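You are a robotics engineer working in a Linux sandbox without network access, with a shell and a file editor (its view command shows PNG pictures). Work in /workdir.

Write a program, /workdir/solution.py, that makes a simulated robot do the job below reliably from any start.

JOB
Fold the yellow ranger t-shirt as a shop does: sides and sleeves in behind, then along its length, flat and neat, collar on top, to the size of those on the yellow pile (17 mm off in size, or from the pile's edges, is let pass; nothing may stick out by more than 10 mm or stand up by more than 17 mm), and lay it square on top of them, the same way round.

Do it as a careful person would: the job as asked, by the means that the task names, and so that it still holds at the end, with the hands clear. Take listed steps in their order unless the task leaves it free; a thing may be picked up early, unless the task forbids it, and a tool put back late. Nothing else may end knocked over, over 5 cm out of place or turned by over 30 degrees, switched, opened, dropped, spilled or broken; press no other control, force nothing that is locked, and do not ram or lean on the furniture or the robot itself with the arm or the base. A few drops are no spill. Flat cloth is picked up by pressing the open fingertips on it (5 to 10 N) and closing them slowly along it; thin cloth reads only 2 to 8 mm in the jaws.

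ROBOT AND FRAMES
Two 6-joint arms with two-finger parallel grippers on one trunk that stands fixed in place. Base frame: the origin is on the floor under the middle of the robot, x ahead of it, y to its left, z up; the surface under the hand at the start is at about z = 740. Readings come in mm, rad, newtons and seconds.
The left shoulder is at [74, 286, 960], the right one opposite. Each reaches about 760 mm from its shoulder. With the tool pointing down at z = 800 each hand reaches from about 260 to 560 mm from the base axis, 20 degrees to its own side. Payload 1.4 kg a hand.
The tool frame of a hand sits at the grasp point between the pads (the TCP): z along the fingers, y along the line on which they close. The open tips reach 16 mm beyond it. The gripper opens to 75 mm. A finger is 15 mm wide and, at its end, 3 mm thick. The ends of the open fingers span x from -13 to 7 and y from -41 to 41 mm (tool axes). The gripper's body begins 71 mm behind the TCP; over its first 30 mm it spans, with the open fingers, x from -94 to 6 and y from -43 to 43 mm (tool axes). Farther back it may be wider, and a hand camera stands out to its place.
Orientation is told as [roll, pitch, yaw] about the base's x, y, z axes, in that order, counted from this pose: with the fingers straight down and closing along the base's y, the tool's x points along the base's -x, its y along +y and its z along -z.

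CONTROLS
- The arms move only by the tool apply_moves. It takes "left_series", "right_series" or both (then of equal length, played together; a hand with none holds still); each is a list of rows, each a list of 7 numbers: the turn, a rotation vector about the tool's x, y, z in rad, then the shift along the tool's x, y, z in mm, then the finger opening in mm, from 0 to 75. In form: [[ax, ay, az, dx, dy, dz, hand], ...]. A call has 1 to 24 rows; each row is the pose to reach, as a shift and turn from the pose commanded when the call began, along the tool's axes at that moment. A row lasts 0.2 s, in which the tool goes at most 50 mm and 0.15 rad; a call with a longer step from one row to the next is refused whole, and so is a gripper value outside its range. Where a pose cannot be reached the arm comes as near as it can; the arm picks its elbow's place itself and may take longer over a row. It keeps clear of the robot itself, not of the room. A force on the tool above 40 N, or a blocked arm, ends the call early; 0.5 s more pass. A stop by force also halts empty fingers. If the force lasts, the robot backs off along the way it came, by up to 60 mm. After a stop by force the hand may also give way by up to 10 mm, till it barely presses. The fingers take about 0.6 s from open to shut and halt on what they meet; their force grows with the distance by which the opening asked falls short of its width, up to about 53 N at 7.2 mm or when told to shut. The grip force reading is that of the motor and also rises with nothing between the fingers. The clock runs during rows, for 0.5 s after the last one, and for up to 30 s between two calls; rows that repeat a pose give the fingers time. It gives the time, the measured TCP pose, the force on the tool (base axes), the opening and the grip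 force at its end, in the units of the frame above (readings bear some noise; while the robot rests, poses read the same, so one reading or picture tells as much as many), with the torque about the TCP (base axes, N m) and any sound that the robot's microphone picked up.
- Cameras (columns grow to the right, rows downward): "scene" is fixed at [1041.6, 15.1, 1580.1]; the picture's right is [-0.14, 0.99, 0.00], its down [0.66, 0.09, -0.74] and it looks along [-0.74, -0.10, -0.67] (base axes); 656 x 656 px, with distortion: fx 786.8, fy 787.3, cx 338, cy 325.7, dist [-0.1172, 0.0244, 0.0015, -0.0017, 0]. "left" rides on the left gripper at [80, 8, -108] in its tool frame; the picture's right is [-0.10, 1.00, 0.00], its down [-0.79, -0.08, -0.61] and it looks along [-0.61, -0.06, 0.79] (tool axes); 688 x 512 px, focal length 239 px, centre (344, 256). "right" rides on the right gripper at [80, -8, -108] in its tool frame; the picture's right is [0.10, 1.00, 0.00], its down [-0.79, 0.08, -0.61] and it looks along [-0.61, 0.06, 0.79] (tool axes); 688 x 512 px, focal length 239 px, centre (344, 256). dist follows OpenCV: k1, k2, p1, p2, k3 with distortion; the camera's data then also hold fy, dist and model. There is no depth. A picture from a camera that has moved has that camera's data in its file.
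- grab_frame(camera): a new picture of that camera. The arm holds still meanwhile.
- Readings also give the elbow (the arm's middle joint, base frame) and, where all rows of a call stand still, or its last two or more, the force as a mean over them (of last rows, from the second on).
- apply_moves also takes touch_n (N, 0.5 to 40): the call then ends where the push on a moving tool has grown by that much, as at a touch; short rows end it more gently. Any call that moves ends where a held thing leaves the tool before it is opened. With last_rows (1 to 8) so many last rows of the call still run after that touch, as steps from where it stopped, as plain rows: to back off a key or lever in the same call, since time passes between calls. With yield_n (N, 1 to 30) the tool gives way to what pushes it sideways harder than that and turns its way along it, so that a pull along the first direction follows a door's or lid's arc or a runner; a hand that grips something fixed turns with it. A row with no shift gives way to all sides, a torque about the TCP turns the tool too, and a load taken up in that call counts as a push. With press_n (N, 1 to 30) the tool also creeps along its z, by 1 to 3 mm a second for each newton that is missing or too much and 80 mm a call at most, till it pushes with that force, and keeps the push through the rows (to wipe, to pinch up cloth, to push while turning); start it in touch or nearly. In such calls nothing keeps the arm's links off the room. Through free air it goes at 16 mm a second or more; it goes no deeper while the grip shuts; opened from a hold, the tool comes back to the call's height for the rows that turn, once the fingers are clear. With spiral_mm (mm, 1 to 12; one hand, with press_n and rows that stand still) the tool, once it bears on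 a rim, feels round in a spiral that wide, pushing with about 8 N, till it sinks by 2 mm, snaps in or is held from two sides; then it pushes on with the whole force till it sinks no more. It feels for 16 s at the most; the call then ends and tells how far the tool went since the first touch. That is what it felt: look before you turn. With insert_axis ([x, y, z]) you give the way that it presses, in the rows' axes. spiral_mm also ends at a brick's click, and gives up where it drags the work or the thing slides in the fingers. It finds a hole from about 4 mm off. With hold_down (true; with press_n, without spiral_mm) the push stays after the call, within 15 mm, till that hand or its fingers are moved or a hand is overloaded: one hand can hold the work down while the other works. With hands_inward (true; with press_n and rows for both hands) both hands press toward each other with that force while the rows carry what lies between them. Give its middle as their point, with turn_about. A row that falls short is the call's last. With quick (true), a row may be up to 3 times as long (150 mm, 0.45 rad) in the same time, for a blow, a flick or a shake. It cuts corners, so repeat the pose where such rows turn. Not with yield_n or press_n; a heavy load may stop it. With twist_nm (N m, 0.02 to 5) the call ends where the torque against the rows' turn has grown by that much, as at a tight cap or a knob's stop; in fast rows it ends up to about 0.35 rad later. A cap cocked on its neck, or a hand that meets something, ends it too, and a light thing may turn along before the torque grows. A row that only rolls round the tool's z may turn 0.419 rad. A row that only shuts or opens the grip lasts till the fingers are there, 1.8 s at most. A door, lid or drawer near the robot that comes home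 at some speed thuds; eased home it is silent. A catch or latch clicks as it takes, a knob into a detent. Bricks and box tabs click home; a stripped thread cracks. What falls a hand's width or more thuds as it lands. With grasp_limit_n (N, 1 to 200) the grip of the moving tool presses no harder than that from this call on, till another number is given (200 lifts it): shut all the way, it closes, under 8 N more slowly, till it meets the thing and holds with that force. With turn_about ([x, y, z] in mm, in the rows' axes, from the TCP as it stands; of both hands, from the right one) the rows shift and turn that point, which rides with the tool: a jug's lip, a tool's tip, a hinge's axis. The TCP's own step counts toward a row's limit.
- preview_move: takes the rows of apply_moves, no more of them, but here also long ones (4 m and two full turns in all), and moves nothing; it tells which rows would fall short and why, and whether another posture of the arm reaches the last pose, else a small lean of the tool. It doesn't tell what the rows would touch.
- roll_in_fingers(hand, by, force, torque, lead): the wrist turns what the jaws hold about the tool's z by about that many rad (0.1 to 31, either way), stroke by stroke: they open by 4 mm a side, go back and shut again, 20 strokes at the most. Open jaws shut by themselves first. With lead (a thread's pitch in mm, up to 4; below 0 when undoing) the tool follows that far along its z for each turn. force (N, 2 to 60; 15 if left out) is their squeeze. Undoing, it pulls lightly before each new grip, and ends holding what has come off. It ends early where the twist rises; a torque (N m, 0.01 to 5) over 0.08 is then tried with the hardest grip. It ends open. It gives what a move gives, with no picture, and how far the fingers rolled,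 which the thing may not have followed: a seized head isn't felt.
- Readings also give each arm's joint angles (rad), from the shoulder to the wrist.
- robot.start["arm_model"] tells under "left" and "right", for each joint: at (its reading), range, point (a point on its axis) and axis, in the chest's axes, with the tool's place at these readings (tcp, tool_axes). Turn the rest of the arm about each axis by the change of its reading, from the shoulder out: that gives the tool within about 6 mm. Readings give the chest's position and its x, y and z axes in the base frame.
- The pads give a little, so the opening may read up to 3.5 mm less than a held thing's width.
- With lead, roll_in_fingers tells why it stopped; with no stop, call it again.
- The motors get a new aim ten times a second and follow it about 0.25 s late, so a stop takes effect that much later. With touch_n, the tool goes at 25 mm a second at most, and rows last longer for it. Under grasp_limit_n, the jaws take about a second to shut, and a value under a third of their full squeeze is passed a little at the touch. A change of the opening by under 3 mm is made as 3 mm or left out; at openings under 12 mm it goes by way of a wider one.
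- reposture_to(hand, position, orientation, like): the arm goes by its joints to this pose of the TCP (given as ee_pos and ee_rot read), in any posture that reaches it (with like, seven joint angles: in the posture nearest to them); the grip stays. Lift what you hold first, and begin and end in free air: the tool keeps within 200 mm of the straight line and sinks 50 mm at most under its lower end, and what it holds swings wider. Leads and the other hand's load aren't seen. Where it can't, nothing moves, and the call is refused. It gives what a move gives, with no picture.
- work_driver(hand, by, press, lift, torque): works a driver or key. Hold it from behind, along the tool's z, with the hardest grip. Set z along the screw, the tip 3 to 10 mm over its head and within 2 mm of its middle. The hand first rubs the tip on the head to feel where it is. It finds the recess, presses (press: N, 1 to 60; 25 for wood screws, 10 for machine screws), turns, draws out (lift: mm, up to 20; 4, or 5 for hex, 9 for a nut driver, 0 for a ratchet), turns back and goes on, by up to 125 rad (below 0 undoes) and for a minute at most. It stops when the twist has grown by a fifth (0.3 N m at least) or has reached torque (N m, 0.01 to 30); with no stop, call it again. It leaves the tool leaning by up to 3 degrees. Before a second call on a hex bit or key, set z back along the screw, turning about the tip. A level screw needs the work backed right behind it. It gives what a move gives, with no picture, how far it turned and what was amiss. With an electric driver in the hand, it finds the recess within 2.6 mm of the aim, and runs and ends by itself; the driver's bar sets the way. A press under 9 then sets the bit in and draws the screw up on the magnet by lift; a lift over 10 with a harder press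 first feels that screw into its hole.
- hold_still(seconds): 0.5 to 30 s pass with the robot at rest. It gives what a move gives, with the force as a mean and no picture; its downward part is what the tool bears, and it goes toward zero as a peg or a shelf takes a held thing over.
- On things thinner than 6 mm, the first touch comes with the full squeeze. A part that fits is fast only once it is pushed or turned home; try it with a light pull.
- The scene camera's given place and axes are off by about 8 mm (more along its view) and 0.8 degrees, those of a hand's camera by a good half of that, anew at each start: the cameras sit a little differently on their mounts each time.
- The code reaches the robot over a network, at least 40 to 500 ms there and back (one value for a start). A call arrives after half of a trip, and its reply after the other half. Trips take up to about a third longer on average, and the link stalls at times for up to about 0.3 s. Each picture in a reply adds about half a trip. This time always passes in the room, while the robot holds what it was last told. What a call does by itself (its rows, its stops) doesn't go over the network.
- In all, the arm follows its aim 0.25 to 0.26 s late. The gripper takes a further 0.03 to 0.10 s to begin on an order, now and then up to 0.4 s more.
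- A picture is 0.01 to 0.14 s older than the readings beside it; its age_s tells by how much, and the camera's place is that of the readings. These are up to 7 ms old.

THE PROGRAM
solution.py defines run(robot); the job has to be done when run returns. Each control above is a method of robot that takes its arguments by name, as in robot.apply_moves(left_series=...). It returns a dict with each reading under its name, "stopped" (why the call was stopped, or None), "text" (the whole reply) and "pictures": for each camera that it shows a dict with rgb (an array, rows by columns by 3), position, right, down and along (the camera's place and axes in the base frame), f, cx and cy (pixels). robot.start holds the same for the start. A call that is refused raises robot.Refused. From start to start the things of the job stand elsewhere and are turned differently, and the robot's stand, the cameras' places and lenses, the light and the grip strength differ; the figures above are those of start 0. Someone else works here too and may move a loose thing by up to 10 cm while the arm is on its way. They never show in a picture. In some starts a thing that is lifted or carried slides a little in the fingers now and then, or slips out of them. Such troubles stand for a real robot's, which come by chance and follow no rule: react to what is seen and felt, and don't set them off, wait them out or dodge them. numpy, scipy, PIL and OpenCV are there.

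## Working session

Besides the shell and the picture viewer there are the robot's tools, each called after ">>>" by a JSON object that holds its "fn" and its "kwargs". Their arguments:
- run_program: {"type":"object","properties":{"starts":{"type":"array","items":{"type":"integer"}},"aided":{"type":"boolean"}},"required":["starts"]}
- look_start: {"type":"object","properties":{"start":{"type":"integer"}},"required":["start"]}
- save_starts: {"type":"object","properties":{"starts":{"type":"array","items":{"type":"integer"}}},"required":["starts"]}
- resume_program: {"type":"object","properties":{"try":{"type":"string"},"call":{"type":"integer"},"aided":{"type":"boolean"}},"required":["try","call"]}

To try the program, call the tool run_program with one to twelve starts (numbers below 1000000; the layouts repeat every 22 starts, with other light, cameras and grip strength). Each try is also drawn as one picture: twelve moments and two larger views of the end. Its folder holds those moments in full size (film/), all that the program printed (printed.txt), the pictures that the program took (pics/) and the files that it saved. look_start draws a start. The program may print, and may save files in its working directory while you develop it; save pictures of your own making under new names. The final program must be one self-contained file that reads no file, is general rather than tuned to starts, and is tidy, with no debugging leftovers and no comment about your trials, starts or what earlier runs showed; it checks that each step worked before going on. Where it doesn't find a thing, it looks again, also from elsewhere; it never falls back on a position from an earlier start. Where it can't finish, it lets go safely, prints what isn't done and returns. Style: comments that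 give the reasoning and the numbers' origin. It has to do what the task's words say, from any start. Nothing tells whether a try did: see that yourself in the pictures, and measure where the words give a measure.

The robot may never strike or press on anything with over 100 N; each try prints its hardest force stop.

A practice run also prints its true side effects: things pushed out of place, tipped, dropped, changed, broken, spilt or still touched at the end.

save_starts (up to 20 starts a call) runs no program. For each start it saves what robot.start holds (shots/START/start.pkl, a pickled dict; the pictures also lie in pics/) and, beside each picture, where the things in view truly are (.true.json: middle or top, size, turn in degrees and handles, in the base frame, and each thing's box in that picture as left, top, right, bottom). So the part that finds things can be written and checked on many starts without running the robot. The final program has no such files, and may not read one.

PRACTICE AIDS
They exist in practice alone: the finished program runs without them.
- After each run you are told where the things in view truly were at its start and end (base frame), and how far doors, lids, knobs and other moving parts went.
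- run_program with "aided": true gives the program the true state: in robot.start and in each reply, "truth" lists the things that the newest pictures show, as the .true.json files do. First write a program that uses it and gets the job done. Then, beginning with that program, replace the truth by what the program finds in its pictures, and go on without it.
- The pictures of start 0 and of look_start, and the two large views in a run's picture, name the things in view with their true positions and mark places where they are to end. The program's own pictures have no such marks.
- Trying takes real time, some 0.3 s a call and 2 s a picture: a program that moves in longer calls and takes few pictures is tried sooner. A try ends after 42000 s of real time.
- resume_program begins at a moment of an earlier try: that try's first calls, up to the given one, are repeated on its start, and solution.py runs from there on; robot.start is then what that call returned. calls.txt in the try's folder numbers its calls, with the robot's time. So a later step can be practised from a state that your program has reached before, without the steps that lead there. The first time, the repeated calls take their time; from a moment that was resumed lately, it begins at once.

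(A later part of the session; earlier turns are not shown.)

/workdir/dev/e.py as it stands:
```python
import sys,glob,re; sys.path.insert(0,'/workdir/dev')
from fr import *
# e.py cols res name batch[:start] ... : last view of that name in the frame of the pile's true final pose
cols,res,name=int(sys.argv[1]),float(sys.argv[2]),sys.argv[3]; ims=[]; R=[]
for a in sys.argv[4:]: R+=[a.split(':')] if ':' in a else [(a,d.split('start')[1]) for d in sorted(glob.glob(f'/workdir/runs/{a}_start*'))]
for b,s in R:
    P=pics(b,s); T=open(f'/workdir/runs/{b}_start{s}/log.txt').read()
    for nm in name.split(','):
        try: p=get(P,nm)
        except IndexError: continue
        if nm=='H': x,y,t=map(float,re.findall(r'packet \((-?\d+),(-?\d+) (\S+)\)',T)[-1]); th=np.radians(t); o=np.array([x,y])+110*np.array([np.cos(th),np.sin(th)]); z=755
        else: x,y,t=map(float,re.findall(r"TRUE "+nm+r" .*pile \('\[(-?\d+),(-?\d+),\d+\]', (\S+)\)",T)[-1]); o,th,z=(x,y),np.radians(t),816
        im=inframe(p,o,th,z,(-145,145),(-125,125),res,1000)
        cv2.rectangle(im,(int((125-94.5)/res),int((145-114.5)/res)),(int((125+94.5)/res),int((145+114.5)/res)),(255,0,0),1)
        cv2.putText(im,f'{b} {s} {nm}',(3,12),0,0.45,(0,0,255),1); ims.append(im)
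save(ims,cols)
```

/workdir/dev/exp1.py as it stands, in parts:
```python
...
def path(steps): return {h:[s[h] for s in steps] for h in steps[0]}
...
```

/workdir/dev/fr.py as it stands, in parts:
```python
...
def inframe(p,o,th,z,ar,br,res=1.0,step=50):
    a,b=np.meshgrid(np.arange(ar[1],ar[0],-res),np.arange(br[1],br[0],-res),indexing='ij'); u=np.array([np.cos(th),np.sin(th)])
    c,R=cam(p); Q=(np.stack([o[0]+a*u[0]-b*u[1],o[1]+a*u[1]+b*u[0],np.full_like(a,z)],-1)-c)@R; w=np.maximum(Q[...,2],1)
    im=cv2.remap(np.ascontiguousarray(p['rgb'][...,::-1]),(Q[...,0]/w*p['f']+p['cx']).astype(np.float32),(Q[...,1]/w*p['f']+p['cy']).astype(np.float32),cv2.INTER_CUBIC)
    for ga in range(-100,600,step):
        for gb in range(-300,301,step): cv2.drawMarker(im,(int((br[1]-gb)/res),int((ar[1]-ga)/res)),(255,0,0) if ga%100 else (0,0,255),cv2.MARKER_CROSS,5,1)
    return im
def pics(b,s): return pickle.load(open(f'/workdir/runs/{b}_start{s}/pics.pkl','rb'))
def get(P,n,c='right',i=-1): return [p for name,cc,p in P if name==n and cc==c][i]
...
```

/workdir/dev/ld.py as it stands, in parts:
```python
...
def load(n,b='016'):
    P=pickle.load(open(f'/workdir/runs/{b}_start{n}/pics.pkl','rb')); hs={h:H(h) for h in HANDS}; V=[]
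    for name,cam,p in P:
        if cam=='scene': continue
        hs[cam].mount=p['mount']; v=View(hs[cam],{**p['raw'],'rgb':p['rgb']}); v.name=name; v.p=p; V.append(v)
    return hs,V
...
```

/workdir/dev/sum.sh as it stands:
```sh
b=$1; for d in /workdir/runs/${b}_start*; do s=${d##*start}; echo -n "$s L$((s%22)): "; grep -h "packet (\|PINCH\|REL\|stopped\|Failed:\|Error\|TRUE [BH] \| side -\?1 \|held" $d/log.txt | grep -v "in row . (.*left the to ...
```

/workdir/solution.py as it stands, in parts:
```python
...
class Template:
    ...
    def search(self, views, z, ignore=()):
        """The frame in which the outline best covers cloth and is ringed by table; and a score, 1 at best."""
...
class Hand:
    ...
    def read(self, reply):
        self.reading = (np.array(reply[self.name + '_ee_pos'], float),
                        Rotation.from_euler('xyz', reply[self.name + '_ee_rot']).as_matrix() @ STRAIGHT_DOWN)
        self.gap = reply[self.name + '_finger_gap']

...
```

>>> {"fn": "run_program", "kwargs": {"starts": [8140,8164,8188,8212,8236,8260,8284,8308,8334,8357,8375,8403], "aided": true}}

```text
start 8140: the program ran to its end; ended at 254 s after 176 calls; force stops 0; side effects: none; picture: runs/065_start8140/film.png
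truly, at the start (base frame, mm): yellow ranger t-shirt middle [431.0, -85.0, 742.0], its own corners (two of the hem, then the upper outer ends) [[186.0, 62.0, 742.0], [214.0, -270.0, 742.0], [566.0, -327.0, 743.0], [524.0, 176.0, 743.0]], the middle of its top edge [633.0, -68.0, 742.0], 100% lying open; folded yellow t-shirt middle [354.0, -588.0, 792.0], turned -120.0 degrees; folded yellow t-shirt middle [359.0, -590.0, 771.0], turned -119.0 degrees; folded yellow t-shirt middle [356.0, -583.0, 750.0], turned -122.0 degrees
truly, at the end (base frame, mm): yellow ranger t-shirt middle [331.0, -577.0, 813.0], its own corners (two of the hem, then the upper outer ends) [[415.0, -598.0, 805.0], [365.0, -644.0, 812.0], [395.0, -584.0, 810.0], [325.0, -641.0, 816.0]], the middle of its top edge [437.0, -639.0, 804.0], 30% lying open; folded yellow t-shirt middle [351.0, -585.0, 771.0], turned -121.0 degrees; folded yellow t-shirt middle [347.0, -580.0, 750.0], turned -122.0 degrees
The shirt lies folded on the pile.

start 8164: the program ran to its end; ended at 314 s after 176 calls; force stops 0; side effects: none; picture: runs/065_start8164/film.png
truly, at the start (base frame, mm): yellow ranger t-shirt middle [412.0, -39.0, 742.0], its own corners (two of the hem, then the upper outer ends) [[198.0, 150.0, 742.0], [165.0, -182.0, 742.0], [501.0, -301.0, 743.0], [551.0, 201.0, 743.0]], the middle of its top edge [614.0, -59.0, 742.0], 100% lying open; folded yellow t-shirt middle [347.0, -488.0, 792.0], turned -115.0 degrees; folded yellow t-shirt middle [354.0, -491.0, 771.0], turned -114.0 degrees; folded yellow t-shirt middle [351.0, -482.0, 750.0], turned -117.0 degrees
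truly, at the end (base frame, mm): yellow ranger t-shirt middle [339.0, -488.0, 812.0], its own corners (two of the hem, then the upper outer ends) [[422.0, -486.0, 807.0], [373.0, -559.0, 814.0], [405.0, -483.0, 810.0], [363.0, -546.0, 820.0]], the middle of its top edge [449.0, -536.0, 804.0], 31% lying open
The shirt lies folded on the pile.

start 8188: the program ran to its end; ended at 254 s after 176 calls; force stops 0; side effects: none; picture: runs/065_start8188/film.png
truly, at the start (base frame, mm): yellow ranger t-shirt middle [421.0, -91.0, 742.0], its own corners (two of the hem, then the upper outer ends) [[186.0, 70.0, 742.0], [193.0, -263.0, 742.0], [541.0, -341.0, 743.0], [530.0, 164.0, 743.0]], the middle of its top edge [624.0, -87.0, 742.0], 100% lying open; folded yellow t-shirt middle [298.0, -412.0, 792.0], turned -92.0 degrees; folded yellow t-shirt middle [308.0, -415.0, 771.0], turned -91.0 degrees; folded yellow t-shirt middle [302.0, -411.0, 750.0], turned -94.0 degrees
truly, at the end (base frame, mm): yellow ranger t-shirt middle [286.0, -413.0, 812.0], its own corners (two of the hem, then the upper outer ends) [[362.0, -375.0, 808.0], [344.0, -466.0, 813.0], [324.0, -386.0, 807.0], [337.0, -453.0, 818.0]], the middle of its top edge [406.0, -422.0, 804.0], 31% lying open; folded yellow t-shirt middle [305.0, -418.0, 750.0], turned -95.0 degrees
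The shirt lies folded on the pile.

start 8212: the program ran to its end; ended at 300 s after 177 calls; force stops 0; side effects: none; picture: runs/065_start8212/film.png
truly, at the start (base frame, mm): yellow ranger t-shirt middle [406.0, 2.0, 742.0], its own corners (two of the hem, then the upper outer ends) [[170.0, 161.0, 742.0], [180.0, -172.0, 742.0], [529.0, -247.0, 743.0], [513.0, 258.0, 743.0]], the middle of its top edge [609.0, 8.0, 742.0], 100% lying open; folded yellow t-shirt middle [380.0, -442.0, 792.0], turned -113.0 degrees; folded yellow t-shirt middle [387.0, -446.0, 771.0], turned -112.0 degrees; folded yellow t-shirt middle [383.0, -437.0, 750.0], turned -114.0 degrees
truly, at the end (base frame, mm): yellow ranger t-shirt middle [369.0, -442.0, 813.0], its own corners (two of the hem, then the upper outer ends) [[448.0, -442.0, 811.0], [429.0, -497.0, 809.0], [427.0, -413.0, 816.0], [385.0, -482.0, 808.0]], the middle of its top edge [479.0, -490.0, 804.0], 30% lying open; folded yellow t-shirt middle [383.0, -448.0, 792.0], turned -114.0 degrees; folded yellow t-shirt middle [391.0, -450.0, 771.0], turned -113.0 degrees; folded yellow t-shirt middle [385.0, -445.0, 750.0], turned -115.0 degrees
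The shirt lies folded on the pile.

start 8236: the program ran to its end; ended at 331 s after 204 calls; force stops 0; side effects: none; picture: runs/065_start8236/film.png
truly, at the start (base frame, mm): yellow ranger t-shirt middle [492.0, 52.0, 742.0], its own corners (two of the hem, then the upper outer ends) [[241.0, 187.0, 742.0], [284.0, -144.0, 742.0], [639.0, -184.0, 743.0], [573.0, 317.0, 743.0]], the middle of its top edge [693.0, 78.0, 742.0], 100% lying open; folded yellow t-shirt middle [352.0, -470.0, 792.0], turned -85.0 degrees; folded yellow t-shirt middle [364.0, -466.0, 771.0], turned -84.0 degrees; folded yellow t-shirt middle [358.0, -464.0, 750.0], turned -86.0 degrees
truly, at the end (base frame, mm): yellow ranger t-shirt middle [341.0, -471.0, 812.0], its own corners (two of the hem, then the upper outer ends) [[408.0, -423.0, 809.0], [407.0, -499.0, 811.0], [373.0, -463.0, 807.0], [400.0, -499.0, 817.0]], the middle of its top edge [459.0, -441.0, 804.0], 32% lying open; folded yellow t-shirt middle [352.0, -475.0, 792.0], turned -84.0 degrees; folded yellow t-shirt middle [365.0, -469.0, 771.0], turned -83.0 degrees; folded yellow t-shirt middle [358.0, -470.0, 750.0], turned -84.0 degrees
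The shirt lies folded on the pile.

start 8260: the program ran to its end; ended at 268 s after 177 calls; force stops 0; side effects: none; picture: runs/065_start8260/film.png
truly, at the start (base frame, mm): yellow ranger t-shirt middle [539.0, -111.0, 742.0], its own corners (two of the hem, then the upper outer ends) [[341.0, 94.0, 742.0], [282.0, -234.0, 742.0], [607.0, -380.0, 743.0], [697.0, 117.0, 743.0]], the middle of its top edge [739.0, -147.0, 742.0], 100% lying open; folded yellow t-shirt middle [392.0, -473.0, 792.0], turned -105.0 degrees; folded yellow t-shirt middle [400.0, -482.0, 771.0], turned -104.0 degrees; folded yellow t-shirt middle [395.0, -473.0, 750.0], turned -107.0 degrees
truly, at the end (base frame, mm): yellow ranger t-shirt middle [380.0, -462.0, 814.0], its own corners (two of the hem, then the upper outer ends) [[460.0, -459.0, 811.0], [443.0, -519.0, 807.0], [436.0, -426.0, 816.0], [391.0, -439.0, 813.0]], the middle of its top edge [497.0, -497.0, 804.0], 29% lying open; folded yellow t-shirt middle [392.0, -469.0, 792.0], turned -107.0 degrees; folded yellow t-shirt middle [401.0, -476.0, 771.0], turned -106.0 degrees; folded yellow t-shirt middle [395.0, -472.0, 750.0], turned -107.0 degrees
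The shirt lies folded on the pile.

start 8284: the program ran to its end; ended at 248 s after 177 calls; force stops 0; side effects: none; picture: runs/065_start8284/film.png
truly, at the start (base frame, mm): yellow ranger t-shirt middle [429.0, 111.0, 742.0], its own corners (two of the hem, then the upper outer ends) [[207.0, 289.0, 742.0], [189.0, -43.0, 742.0], [530.0, -147.0, 743.0], [557.0, 356.0, 743.0]], the middle of its top edge [632.0, 100.0, 742.0], 100% lying open; folded yellow t-shirt middle [442.0, -366.0, 792.0], turned -95.0 degrees; folded yellow t-shirt middle [452.0, -372.0, 771.0], turned -94.0 degrees; folded yellow t-shirt middle [446.0, -368.0, 750.0], turned -96.0 degrees
truly, at the end (base frame, mm): yellow ranger t-shirt middle [421.0, -370.0, 813.0], its own corners (two of the hem, then the upper outer ends) [[504.0, -326.0, 810.0], [490.0, -420.0, 810.0], [482.0, -337.0, 817.0], [432.0, -396.0, 807.0]], the middle of its top edge [542.0, -381.0, 804.0], 31% lying open; folded yellow t-shirt middle [436.0, -371.0, 792.0], turned -95.0 degrees; folded yellow t-shirt middle [447.0, -376.0, 771.0], turned -94.0 degrees; folded yellow t-shirt middle [440.0, -376.0, 750.0], turned -97.0 degrees
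The shirt lies folded on the pile.

start 8308: the program ran to its end; ended at 224 s after 162 calls; force stops 0; side effects: none; picture: runs/065_start8308/film.png
truly, at the start (base frame, mm): yellow ranger t-shirt middle [537.0, 94.0, 742.0], its own corners (two of the hem, then the upper outer ends) [[278.0, 213.0, 742.0], [342.0, -114.0, 742.0], [698.0, -131.0, 743.0], [601.0, 364.0, 743.0]], the middle of its top edge [736.0, 133.0, 742.0], 100% lying open; folded yellow t-shirt middle [400.0, -286.0, 792.0], turned -84.0 degrees; folded yellow t-shirt middle [412.0, -282.0, 771.0], turned -83.0 degrees; folded yellow t-shirt middle [406.0, -279.0, 750.0], turned -86.0 degrees
truly, at the end (base frame, mm): yellow ranger t-shirt middle [384.0, -286.0, 813.0], its own corners (two of the hem, then the upper outer ends) [[456.0, -234.0, 807.0], [447.0, -312.0, 811.0], [421.0, -252.0, 808.0], [430.0, -333.0, 816.0]], the middle of its top edge [500.0, -264.0, 804.0], 30% lying open; folded yellow t-shirt middle [400.0, -284.0, 792.0], turned -83.0 degrees; folded yellow t-shirt middle [412.0, -281.0, 771.0], turned -83.0 degrees; folded yellow t-shirt middle [406.0, -279.0, 750.0], turned -86.0 degrees
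The shirt lies folded on the pile.

start 8334: the program ran to its end; ended at 252 s after 176 calls; force stops 0; side effects: none; picture: runs/065_start8334/film.png
truly, at the start (base frame, mm): yellow ranger t-shirt middle [442.0, 7.0, 742.0], its own corners (two of the hem, then the upper outer ends) [[173.0, 102.0, 742.0], [266.0, -218.0, 742.0], [622.0, -204.0, 743.0], [482.0, 281.0, 743.0]], the middle of its top edge [637.0, 63.0, 742.0], 100% lying open; folded yellow t-shirt middle [343.0, -402.0, 792.0], turned -79.0 degrees; folded yellow t-shirt middle [354.0, -396.0, 771.0], turned -78.0 degrees; folded yellow t-shirt middle [348.0, -392.0, 750.0], turned -80.0 degrees
truly, at the end (base frame, mm): yellow ranger t-shirt middle [335.0, -405.0, 813.0], its own corners (two of the hem, then the upper outer ends) [[398.0, -342.0, 807.0], [402.0, -430.0, 812.0], [329.0, -379.0, 807.0], [397.0, -443.0, 818.0]], the middle of its top edge [454.0, -380.0, 804.0], 30% lying open; folded yellow t-shirt middle [360.0, -399.0, 792.0], turned -79.0 degrees; folded yellow t-shirt middle [371.0, -392.0, 771.0], turned -79.0 degrees; folded yellow t-shirt middle [364.0, -393.0, 750.0], turned -81.0 degrees
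The shirt lies folded on the pile.

start 8357: the program ran to its end; ended at 274 s after 177 calls; force stops 0; side effects: none; picture: runs/065_start8357/film.png
truly, at the start (base frame, mm): yellow ranger t-shirt middle [541.0, -52.0, 742.0], its own corners (two of the hem, then the upper outer ends) [[324.0, 134.0, 742.0], [296.0, -198.0, 742.0], [634.0, -313.0, 743.0], [676.0, 190.0, 743.0]], the middle of its top edge [743.0, -69.0, 742.0], 100% lying open; folded yellow t-shirt middle [500.0, -491.0, 792.0], turned -122.0 degrees; folded yellow t-shirt middle [505.0, -494.0, 771.0], turned -121.0 degrees; folded yellow t-shirt middle [503.0, -487.0, 750.0], turned -123.0 degrees
truly, at the end (base frame, mm): yellow ranger t-shirt middle [479.0, -471.0, 814.0], its own corners (two of the hem, then the upper outer ends) [[542.0, -495.0, 811.0], [530.0, -519.0, 809.0], [553.0, -457.0, 817.0], [499.0, -502.0, 813.0]], the middle of its top edge [581.0, -530.0, 804.0], 29% lying open; folded yellow t-shirt middle [492.0, -477.0, 792.0], turned -121.0 degrees; folded yellow t-shirt middle [499.0, -478.0, 771.0], turned -121.0 degrees; folded yellow t-shirt middle [496.0, -466.0, 750.0], turned -115.0 degrees
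The shirt lies folded on the pile.

start 8375: the program ran to its end; ended at 269 s after 183 calls; force stops 0; side effects: none; picture: runs/065_start8375/film.png
truly, at the start (base frame, mm): yellow ranger t-shirt middle [418.0, -136.0, 742.0], its own corners (two of the hem, then the upper outer ends) [[179.0, 20.0, 742.0], [194.0, -313.0, 742.0], [544.0, -383.0, 743.0], [521.0, 121.0, 743.0]], the middle of its top edge [621.0, -127.0, 742.0], 100% lying open; folded yellow t-shirt middle [389.0, -618.0, 792.0], turned -71.0 degrees; folded yellow t-shirt middle [400.0, -617.0, 771.0], turned -70.0 degrees; folded yellow t-shirt middle [393.0, -612.0, 750.0], turned -72.0 degrees
truly, at the end (base frame, mm): yellow ranger t-shirt middle [386.0, -613.0, 812.0], its own corners (two of the hem, then the upper outer ends) [[442.0, -548.0, 804.0], [467.0, -637.0, 812.0], [423.0, -562.0, 808.0], [456.0, -628.0, 816.0]], the middle of its top edge [496.0, -560.0, 804.0], 31% lying open; folded yellow t-shirt middle [410.0, -602.0, 771.0], turned -69.0 degrees; folded yellow t-shirt middle [401.0, -596.0, 750.0], turned -70.0 degrees
The shirt lies folded on the pile.

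start 8403: the program ran to its end; ended at 250 s after 163 calls; force stops 0; side effects: none; picture: runs/065_start8403/film.png
truly, at the start (base frame, mm): yellow ranger t-shirt middle [414.0, 74.0, 742.0], its own corners (two of the hem, then the upper outer ends) [[174.0, 228.0, 742.0], [192.0, -104.0, 742.0], [542.0, -172.0, 743.0], [515.0, 332.0, 743.0]], the middle of its top edge [617.0, 85.0, 742.0], 100% lying open; folded yellow t-shirt middle [362.0, -335.0, 792.0], turned -99.0 degrees; folded yellow t-shirt middle [371.0, -344.0, 771.0], turned -98.0 degrees; folded yellow t-shirt middle [366.0, -339.0, 750.0], turned -100.0 degrees
truly, at the end (base frame, mm): yellow ranger t-shirt middle [352.0, -335.0, 813.0], its own corners (two of the hem, then the upper outer ends) [[422.0, -305.0, 814.0], [418.0, -375.0, 809.0], [411.0, -292.0, 819.0], [374.0, -340.0, 807.0]], the middle of its top edge [471.0, -358.0, 804.0], 30% lying open; folded yellow t-shirt middle [363.0, -334.0, 792.0], turned -98.0 degrees; folded yellow t-shirt middle [372.0, -343.0, 771.0], turned -97.0 degrees; folded yellow t-shirt middle [366.0, -339.0, 750.0], turned -100.0 degrees
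The shirt lies folded on the pile.
```

```bash
cd /workdir; cp src/final_062.py solution.py; bash dev/sum.sh 065; python3 dev/e.py 4 0.75 pat 065
```

```text
8140 L0: s1;r3.4;l4.2;held 3.4 4.2;r3.5;l3.0;B779;l3.4;r3.5;pk -91];pk -96];H774;r8.2;l5.0;held 5.0 7.8; REL nose [-2 8] neck [220 2] turn -4.3 size 211 182 top 833.0;
8164 L2: s1;r3.9;l4.9;held 3.7 4.9;r3.1;l2.9;B768;l4.1;r4.2;pk -94];pk -96];H773;r6.6;l6.5;held 6.5 6.6; REL nose [1 -3] neck [218 3] turn -0.6 size 208 193 top 831.0;
8188 L4: s1;r3.6;l4.2;held 3.6 4.0;r2.6;l2.2;B775;l3.2;r4.0;pk -95];pk -98];H776;r6.2;l6.4;held 6.2 6.0; REL nose [-6 0] neck [215 0] turn 1.3 size 207 188 top 833.0;
8212 L6: s-1;l3.5;r3.5;held 3.5 3.2;l3.2;r2.6;B769;l3.5;r2.9;pk -91];pk -93];H773;r6.4;l6.7;held 6.7 6.1; REL nose [-4 -4] neck [215 -0] turn 1.1 size 210 185 top 831.0;
8236 L8: s1;r3.8;l4.1;held 3.6 4.0;r3.8;l4.1;held 3.6 4.1;r2.7;l3.2;B764;l4.0;r2.3;pk -100];pk -104];H773;r6.1;l8.3;held 8.3 6.1; REL nose [-3 10] neck [219 22] turn -1.1 size 213 196 top 830.0;
8260 L10: s-1;l3.5;r3.5;held 3.5 3.5;l2.6;r2.9;B768;l3.2;r3.5;pk -90];pk -93];H771;r6.7;l6.1;held 5.1 6.7; REL nose [-6 6] neck [219 2] turn -2.0 size 217 173 top 834.0;
8284 L12: s-1;l3.8;r3.2;held 3.6 3.2;l2.6;r3.4;B775;l4.3;r3.8;pk -99];pk -97];H773;r6.4;l5.3;held 5.3 6.2; REL nose [-1 2] neck [216 -1] turn -4.2 size 211 188 top 832.0;
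8308 L14: s1;r4.2;l3.2;held 4.0 3.0;r3.2;l3.2;B765;l3.8;r4.2;pk -90];pk -93];H774;r6.6;l7.2;held 7.0 6.4; REL nose [-2 -4] neck [213 8] turn 0.4 size 208 187 top 833.0;
8334 L18: s1;r3.6;l4.3;held 3.6 4.3;r2.2;l3.2;B783;l4.0;r4.0;pk -90];pk -98];H773;r6.5;l6.5;held 6.5 6.5; REL nose [-11 -2] neck [206 -0] turn 6.5 size 219 171 top 833.0;
8357 L19: s-1;l3.0;r2.7;held 3.0 2.7;l3.0;r2.7;B766;l3.6;r3.9;pk -94];pk -96];H773;r6.3;l5.1;held 5.1 6.3; REL nose [-4 -5] neck [213 0] turn 0.7 size 214 184 top 833.0;
8375 L15: s1;r4.2;l4.2;held 3.8 3.8;r2.7;l2.7;B764;l3.8;r3.4;pk -90];pk -95];H769;r6.5;l6.5;held 6.1 6.5; REL nose [-3 7] neck [217 14] turn 1.3 size 212 193 top 830.0;
8403 L21: s-1;l3.9;r4.5;held 3.6 4.2;l2.5;r2.8;B764;l2.8;r3.6;pk -93];pk -94];H772;r6.7;l7.0;held 7.0 6.4; REL nose [-2 -1] neck [221 -9] turn 0.0 size 215 178 top 831.0;
```

View /workdir/dev/m.png

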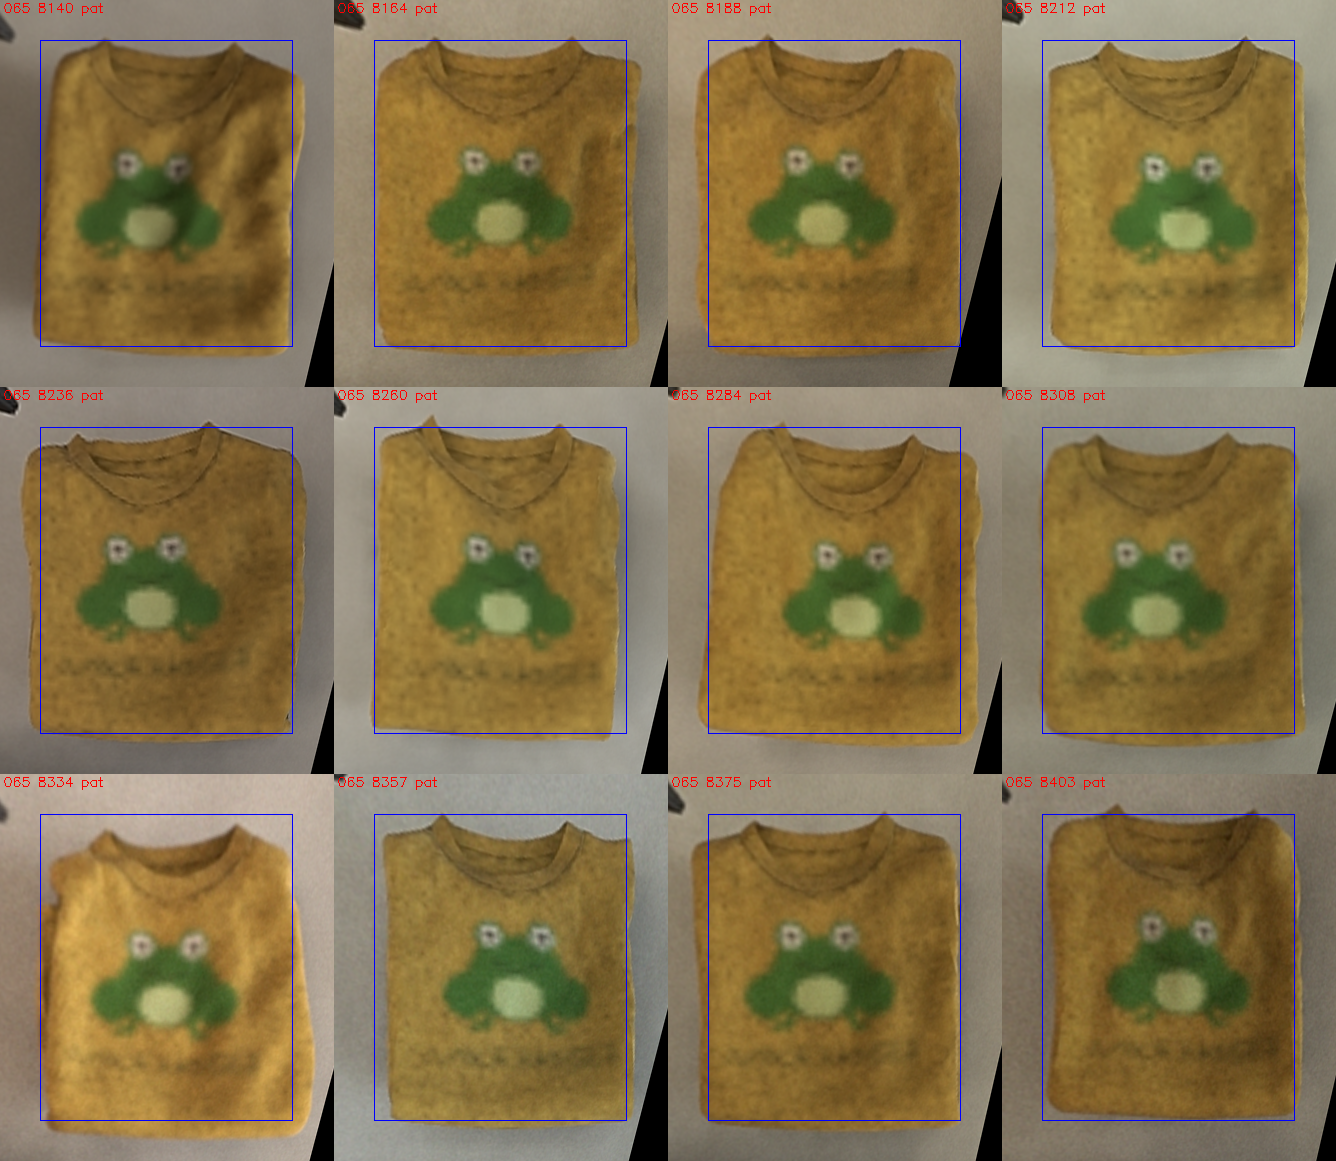

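```bash
cd /workdir; cmp solution.py src/final_062.py && echo final-in-place
cat > dev/ext.py <<'E'
import sys,glob,re; sys.path.insert(0,'/workdir/dev')
from fr import *
for d in sorted(sum([glob.glob(f'/workdir/runs/{b}_start*') for b in sys.argv[1:]],[])):
    try: P=pickle.load(open(d+'/pics.pkl','rb')); p=get(P,'pat')
    except Exception as e: print(d,type(e).__name__); continue
    T=open(d+'/log.txt').read(); x,y,t=map(float,re.findall(r"TRUE pat .*pile \('\[(-?\d+),(-?\d+),\d+\]', (\S+)\)",T)[-1]); th=np.radians(t); A=np.array([[np.cos(th),np.sin(th)],[-np.sin(th),np.cos(th)]])
    s=[k for k in p['truth'] if 'ranger' in k['name']][0]; q=(np.array(s['corners'])[:,:2]-[x,y])@A.T; n=(np.array(s['neck'][:2])-[x,y])@A.T
    im=inframe(p,(x,y),th,816,(-150,150),(-130,130),0.5,5000); g=im.astype(float)+2; m=((g[...,0]<0.62*g[...,1])&(g[...,1]>0.62*g[...,2])).astype(np.uint8); m=cv2.morphologyEx(m,cv2.MORPH_OPEN,np.ones((3,3)))
    k,l,st,_=cv2.connectedComponentsWithStats(m); i=1+np.argmax(st[1:,4]); X,Y,W,H=st[i,:4]*0.5
    rows=[np.ptp(np.nonzero(l[r]==i)[0])*0.5 for r in range(160,480,10)]
    print(d[-13:],'L%d'%(int(d.split('start')[1])%22),'side',re.search(r' side (-?1) ',T)[1],'| pic a %.0f..%.0f b %.0f..%.0f size %.0f x %.0f (median w %.0f)'%(150-Y-H,150-Y,130-X-W,130-X,H,W,np.median(rows)),'| true a %.0f neck %.0f b %.0f..%.0f w %.0f'%(q[:,0].min(),n[0],q[:,1].min(),q[:,1].max(),np.ptp(q[:,1])),'| crease',re.findall(r'first (\[.*?\])',T)[-1],'strip',re.findall(r'strip \(.*?\) (\d+ x \d+)',T),'packet',re.findall(r'packet \(.*?\) (\d+ x \d+)',T)[-1:])
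E
python3 dev/ext.py 061 065; grep -h "after S\|strip\|drawn\|packet\|TRUE\| side \|edge " runs/065_start8236/log.txt | grep -v "|" | cut -c1-230
```

```text
final-in-place
061_start7530 L6 side -1 | pic a -117..115 b -96..96 size 232 x 192 (median w 187) | true a -112 neck 110 b -95..97 w 192 | crease [96. 90.] strip ['429 x 182', '431 x 181'] packet ['221 x 198']
061_start7556 L10 side -1 | pic a -114..120 b -100..96 size 235 x 196 (median w 186) | true a -111 neck 109 b -98..92 w 190 | crease [94. 80.] strip ['430 x 179', '434 x 180'] packet ['219 x 190']
061_start7580 L12 side -1 | pic a -116..110 b -99..94 size 226 x 192 (median w 182) | true a -110 neck 104 b -92..97 w 189 | crease [91. 74.] strip ['425 x 178', '429 x 183'] packet ['212 x 194']
061_start7609 L19 side -1 | pic a -121..118 b -102..75 size 238 x 178 (median w 174) | true a -122 neck 109 b -90..85 w 175 | crease [96. 87.] strip ['427 x 171', '435 x 171'] packet ['225 x 178']
/workdir/runs/061_start7621 FileNotFoundError
061_start7654 L20 side 1 | pic a -126..110 b -116..90 size 236 x 205 (median w 185) | true a -114 neck 100 b -107..97 w 204 | crease [78. 84.] strip ['429 x 181', '438 x 177'] packet ['227 x 195']
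061_start7673 L17 side -1 | pic a -116..120 b -105..102 size 236 x 208 (median w 196) | true a -115 neck 106 b -99..103 w 202 | crease [93. 77.] strip ['428 x 185', '429 x 186'] packet ['217 x 200']
061_start7698 L20 side 1 | pic a -122..118 b -108..98 size 240 x 207 (median w 194) | true a -115 neck 103 b -98..103 w 201 | crease [82. 85.] strip ['429 x 185', '438 x 181'] packet ['217 x 198']
061_start7713 L13 side 1 | pic a -116..115 b -96..99 size 231 x 196 (median w 190) | true a -111 neck 108 b -97..98 w 195 | crease [91. 88.] strip ['429 x 188', '432 x 181'] packet ['220 x 197']
061_start7729 L7 side 1 | pic a -124..112 b -102..102 size 237 x 204 (median w 198) | true a -117 neck 102 b -90..105 w 195 | crease [91. 90.] strip ['428 x 186', '436 x 184'] packet ['221 x 197']
061_start7788 L0 side 1 | pic a -118..118 b -97..96 size 236 x 193 (median w 186) | true a -122 neck 82 b -94..91 w 185 | crease [73. 85.] strip ['423 x 175', '436 x 173'] packet ['226 x 188']
/workdir/runs/061_start7815 FileNotFoundError
065_start8140 L0 side 1 | pic a -122..114 b -102..100 size 235 x 202 (median w 188) | true a -117 neck 109 b -95..101 w 196 | crease [93. 83.] strip ['428 x 182', '435 x 179'] packet ['225 x 189']
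065_start8164 L2 side 1 | pic a -122..116 b -104..94 size 238 x 198 (median w 193) | true a -110 neck 107 b -101..94 w 195 | crease [92. 88.] strip ['428 x 187', '435 x 182'] packet ['226 x 198']
065_start8188 L4 side 1 | pic a -122..117 b -94..104 size 240 x 199 (median w 195) | true a -119 neck 104 b -94..104 w 198 | crease [88. 84.] strip ['424 x 188', '436 x 174'] packet ['222 x 200']
065_start8212 L6 side -1 | pic a -121..116 b -104..90 size 236 x 194 (median w 188) | true a -115 neck 104 b -97..97 w 194 | crease [94. 86.] strip ['425 x 183', '432 x 182'] packet ['217 x 191']
065_start8236 L8 side 1 | pic a -120..118 b -104..108 size 238 x 212 (median w 202) | true a -116 neck 108 b -95..107 w 201 | crease [96. 91.] strip ['430 x 188', '433 x 181'] packet ['226 x 205']
065_start8260 L10 side -1 | pic a -119..121 b -88..96 size 240 x 184 (median w 178) | true a -122 neck 108 b -86..93 w 179 | crease [95. 84.] strip ['430 x 180', '433 x 179'] packet ['220 x 187']
065_start8284 L12 side -1 | pic a -124..116 b -110..102 size 241 x 212 (median w 198) | true a -117 neck 105 b -102..104 w 206 | crease [96. 81.] strip ['423 x 190', '427 x 191'] packet ['225 x 207']
065_start8308 L14 side 1 | pic a -124..108 b -102..96 size 232 x 198 (median w 192) | true a -114 neck 102 b -98..91 w 189 | crease [87. 86.] strip ['429 x 186', '432 x 182'] packet ['222 x 194']
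065_start8334 L18 side 1 | pic a -128..104 b -110..97 size 232 x 207 (median w 197) | true a -122 neck 95 b -100..96 w 196 | crease [88. 83.] strip ['429 x 188', '438 x 173'] packet ['231 x 202']
065_start8357 L19 side -1 | pic a -120..113 b -100..87 size 232 x 186 (median w 182) | true a -115 neck 102 b -96..93 w 189 | crease [91. 81.] strip ['424 x 176', '432 x 179'] packet ['216 x 190']
065_start8375 L15 side 1 | pic a -122..114 b -94..107 size 236 x 200 (median w 194) | true a -117 neck 106 b -93..111 w 204 | crease [85. 90.] strip ['424 x 184', '435 x 182'] packet ['224 x 194']
065_start8403 L21 side -1 | pic a -113..120 b -100..91 size 233 x 190 (median w 184) | true a -115 neck 110 b -90..89 w 179 | crease [92. 81.] strip ['426 x 181', '432 x 179'] packet ['220 x 192']
 24.8 w  26 side 1 [(array([ 40., 100.]), array([7., 0., 0.])), (array([398., 100.]), array([ 7., 28.,  4.]))]
 62.6 w 602 TRUE hangS top 1124.0 c [202,75,991] own [[155,-146,1072],[183,-151,861],[270,180,778],[197,181,964]] neck [233,263,1023] hd -11.3 sides [45,413,41,434] cor [[187,-151],[263,255],[232,283],[142,-142]] pile ('[352,-470,
 75.8 w 734 TRUE S top 764.0 c [463,28,745] own [[488,-214,751],[292,-170,742],[305,161,744],[453,146,747]] neck [535,214,742] hd -5.9 sides [265,410,304,349] cor [[548,-215],[611,191],[307,180],[287,-169]] pile ('[352,-470,792]',
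 75.8 w 734 after S (450,-207 77.0) seen 0.5131578947368421 first [89. 85.] tip [320. 243.] OUT 26
 86.7 w 827 edge right 73.63376154391894
 94.2 w 885 edge left 83.77026769887703
105.6 w1015 TRUE hangS top 1130.0 c [204,73,1001] own [[144,-140,1064],[181,-154,873],[259,178,791],[186,182,985]] neck [235,267,1034] hd -10.0 sides [45,443,0,440] cor [[188,-155],[243,285],[243,285],[144,-144]] pile ('[352,-470,
118.7 w1096 TRUE S top 759.0 c [457,31,744] own [[484,-210,748],[286,-170,742],[271,180,742],[449,146,749]] neck [525,221,742] hd -3.9 sides [259,421,332,349] cor [[540,-217],[603,200],[271,180],[285,-169]] pile ('[352,-470,792]',
118.7 w1096 after S (448,-203 78.7) seen 0.5509153318077803 first [96. 91.] tip [333. 253.] OUT 11
122.7 w1099 edge right -0.9499951704426087
129.9 w1155 edge left 8.204120894145076
148.4 w1331 strip (442,-207 78.6) 430 x 188 [(93, -97), (94, -94), (89, -93)]
148.4 w1331 TRUE B top 764.0 c [481,21,746] own [[477,-214,750],[402,-186,759],[548,109,764],[445,142,746]] neck [520,217,742] hd -10.7 sides [184,424,159,425] cor [[532,-222],[598,197],[442,231],[351,-185]] pile ('[352,-470,792]'
165.8 w1500 strip (680,58 184.6) 433 x 181 [(91, -96), (92, -90), (89, -91)]
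165.8 w1500 TRUE R top 763.0 c [446,43,746] own [[673,102,748],[668,28,759],[337,83,759],[341,-27,746]] neck [247,24,742] hd 5.7 sides [425,181,423,159] cor [[257,-54],[681,-23],[665,158],[245,105]] pile ('[352,-470,792]', 5.0)
170.0 w1504 edge left 419.359375 75.34291246212088
170.0 w1505 edge right 429.0 73.42894595799837
182.2 w1684 TRUE halfH top 871.0 c [396,43,769] own [[522,94,749],[515,19,759],[423,38,752],[417,0,787]] neck [405,48,854] hd 2.3 sides [218,183,207,185] cor [[308,-45],[526,-33],[517,150],[310,140]] pile ('[352,-470,792]', 5.0)
182.2 w1684 drawn [-17.513055030965347, -18.06161755859262] 147.78733629477898 [np.float64(109.68140240457184), np.float64(84.5025014601313)]
199.4 w1786 packet (351,45 5.7) 225 x 199 [(99, -98), (98, -102), (100, -100)]
199.4 w1786 TRUE H0 top 775.0 c [454,54,752] own [[522,95,747],[518,26,748],[479,59,745],[506,21,754]] neck [573,84,742] hd 6.0 sides [223,178,215,190] cor [[358,-45],[579,-15],[558,162],[343,145]] pile ('[352,-470,792]', 5.0)
224.2 w1933 packet (352,43 5.7) 226 x 205 [(101, -98), (101, -107), (104, -104)]
224.2 w1933 TRUE H top 773.0 c [455,53,751] own [[522,97,747],[519,25,749],[480,60,745],[506,19,755]] neck [574,82,742] hd 5.4 sides [220,188,215,188] cor [[358,-44],[577,-23],[557,164],[342,144]] pile ('[352,-470,792]', 5.0)
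272.9 w2682 TRUE hang top 1019.0 c [262,-345,942] own [[308,-293,979],[309,-374,978],[289,-337,950],[301,-372,978]] neck [349,-317,984] hd 4.5 sides [132,214,119,188] cor [[212,-441],[344,-441],[322,-228],[205,-253]] pile ('[351,-
313.5 w2946 TRUE pat top 830.0 c [340,-340,812] own [[407,-291,809],[407,-367,811],[372,-331,807],[399,-367,817]] neck [457,-308,804] hd 5.9 sides [213,201,211,189] cor [[247,-441],[460,-425],[438,-225],[228,-252]] pile ('[352,-34
```

```bash
cd /workdir; cmp solution.py src/final_062.py && echo final-in-place; python3 -c "
L=[0,2,4,6,8,10,12,14,18,19]
print([22*(382+i)+l for i,l in enumerate(L)])"; sed -n '/^class View/,/^class /p' src/b_vision.py | head -70; grep -n "def calibrate" -A32 src/b_vision.py
```

```text
final-in-place
[8404, 8428, 8452, 8476, 8500, 8524, 8548, 8572, 8598, 8621]
class View:
    """One picture of a hand camera, with what is needed to lay it onto a level plane."""

    def __init__(self, hand, picture):
        self.hand = hand
        self.focal, self.centre = picture['f'], np.array([picture['cx'], picture['cy']])
        place, axes = camera_pose(picture)
        R = axes @ hand.mount[1].T
        self.tool = (place - R @ hand.mount[0], R)
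        self.joints = posture(hand.name, *self.tool)[2:]
        self.image, self.cloth, self.bare = colour_masks(picture['rgb'])
        self.edge, self.outward = cloth_edges(self.image, self.cloth)

    def camera(self, error=None):
        """Place, axes and focal length of the camera, put right by the hand's errors."""
        e = self.hand.error if error is None else error
        p, R = displaced(*self.tool, *self.joints, e)
        return (p + R @ (self.hand.mount[0] + e[6:9]), R @ self.hand.mount[1] @ turn(e[9:12]),
                self.focal * (1 + e[12]))

    def on_plane(self, pixels, z, error=None):
        place, axes, focal = self.camera(error)
        rays = np.c_[(pixels - self.centre) / focal, np.ones(len(pixels))] @ axes.T
        return place[:2] + rays[:, :2] * ((z - place[2]) / np.minimum(rays[:, 2], -1e-3))[:, None]

    def pixels(self, xy, z):
        place, axes, focal = self.camera()
        q = (np.concatenate([xy, np.full_like(xy[..., :1], z)], -1) - place) @ axes
        return q[..., :2] / np.maximum(q[..., 2:], 1) * focal + self.centre

    def sample(self, layer, xy, z):
        at = self.pixels(xy, z).astype(np.float32)
        return cv2.remap(layer.astype(np.float32), at[..., 0], at[..., 1], cv2.INTER_LINEAR)

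    def outline(self, z):
        """The cloth's edge on the plane z: points, outward normals and a pixel's size in mm."""
        points = self.on_plane(self.edge, z)
        along = self.on_plane(self.edge + self.outward[:, ::-1] * [-1, 1], z) - points
        out = self.on_plane(self.edge + self.outward, z) - points
        normals = along[:, ::-1] * [-1, 1] / (norm(along)[:, None] + 1e-9)
        size = (normals * out).sum(1)
        return points, normals * np.sign(size)[:, None], np.abs(size)

    def edge_beyond(self, xy, outward, z, reach=30):
        """How far the cloth's edge lies from a point in the direction outward, or None."""
        points, normals, _ = self.outline(z)
        ahead, aside = Frame(xy, bearing(outward)).local(points).T
        near = (abs(ahead) < reach) & (abs(aside) < 7) & (normals @ outward > 0.3)
        return float(np.median(ahead[near])) if near.sum() >= 4 else None

    def cloth_beyond(self, xy, outward, z, reach=40):
        """Like edge_beyond, from the colour alone: coarser, but it also sees into the hand's shadow."""
        line = xy + np.arange(-reach, reach)[:, None] * outward
        return float(self.sample(self.cloth, line[None], z).sum()) - reach

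    def print_middle(self, xy, z):
        """The middle of the green print within a folded shirt's reach of a point, or None."""
        grid = xy + 2.0 * np.stack(np.mgrid[-70:71, -70:71], -1)
        green = self.sample(self.cloth & (self.image[..., 1] > 1.1 * self.image[..., 0]), grid, z) > 0.5
        return grid[green].mean(0) if green.sum() > 150 else None

    def fingertips(self):
        """Pixels of the two wide-open fingertips, or None."""
        light = self.image[..., :2].max(2)
        tips = []
        for x, y in np.round(self.tip_pixels(NO_ERROR)).astype(int):
            patch = light[y - 22:y + 40, x - 25:x + 26]
            dark, bright = np.percentile(patch, [8, 70])
            labels, count = ndimage.label(patch < dark + 0.35 * (bright - dark))
            if bright < 1.4 * dark or not labels[-1].any():
201:def calibrate(views, shirt):
202-    """Fit the shirt's frame and both hands' errors to all pictures of the spread shirt.
203-
204-    The readings are off by degrees, which is centimetres on the table. The shirt is
205-    a flat target of known outline, and the fingertips show how each camera is mounted.
206-    Gives the frame, and by how many mm the worst view still misses the outline."""
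207-    hands = list({view.hand.name: view.hand for view in views}.values())
208-    tips = [view.fingertips() for view in views]
209-    for limit in (70, 35, 18, 12):
210-        matches = []
211-        for view in views:
212-            points, normals, size = (x[::3] for x in view.outline(TABLE))
213-            distance, near, facing = SPREAD.match(shirt, points, normals)
214-            use = (distance < limit) & (size < 8)
215-            matches.append((view.edge[::3][use], near[use], facing[use], size[use]))
216-
217-        def unpack(x):
218-            return Frame(x[:2], x[2] / 200), {h.name: e * ERROR_SPREAD for h, e in zip(hands, x[3:].reshape(len(hands), -1))}
219-
220-        def residuals(x):
221-            frame, errors = unpack(x)
222-            parts = []
223-            for view, tip, (pixels, near, facing, size) in zip(views, tips, matches):
224-                error = errors[view.hand.name]
225-                gap = ((frame.local(view.on_plane(pixels, TABLE, error)) - near) * facing).sum(1) / (size + 0.7)
226-                # Neighbouring edge points share their errors, hence the small weight.
227-                parts.append(0.4 * gap / (1 + (8 * gap / limit)**2)**0.25)
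228-                if tip is not None:
229-                    parts.append(np.tanh((view.tip_pixels(error) - tip).ravel() / 15) * 7)
230-            return np.concatenate(parts + [x[3:]])
231-
232-        x = np.r_[shirt.origin, shirt.angle * 200, np.concatenate([h.error / ERROR_SPREAD for h in hands])]
233-        shirt, errors = unpack(least_squares(residuals, x, max_nfev=6).x)
```

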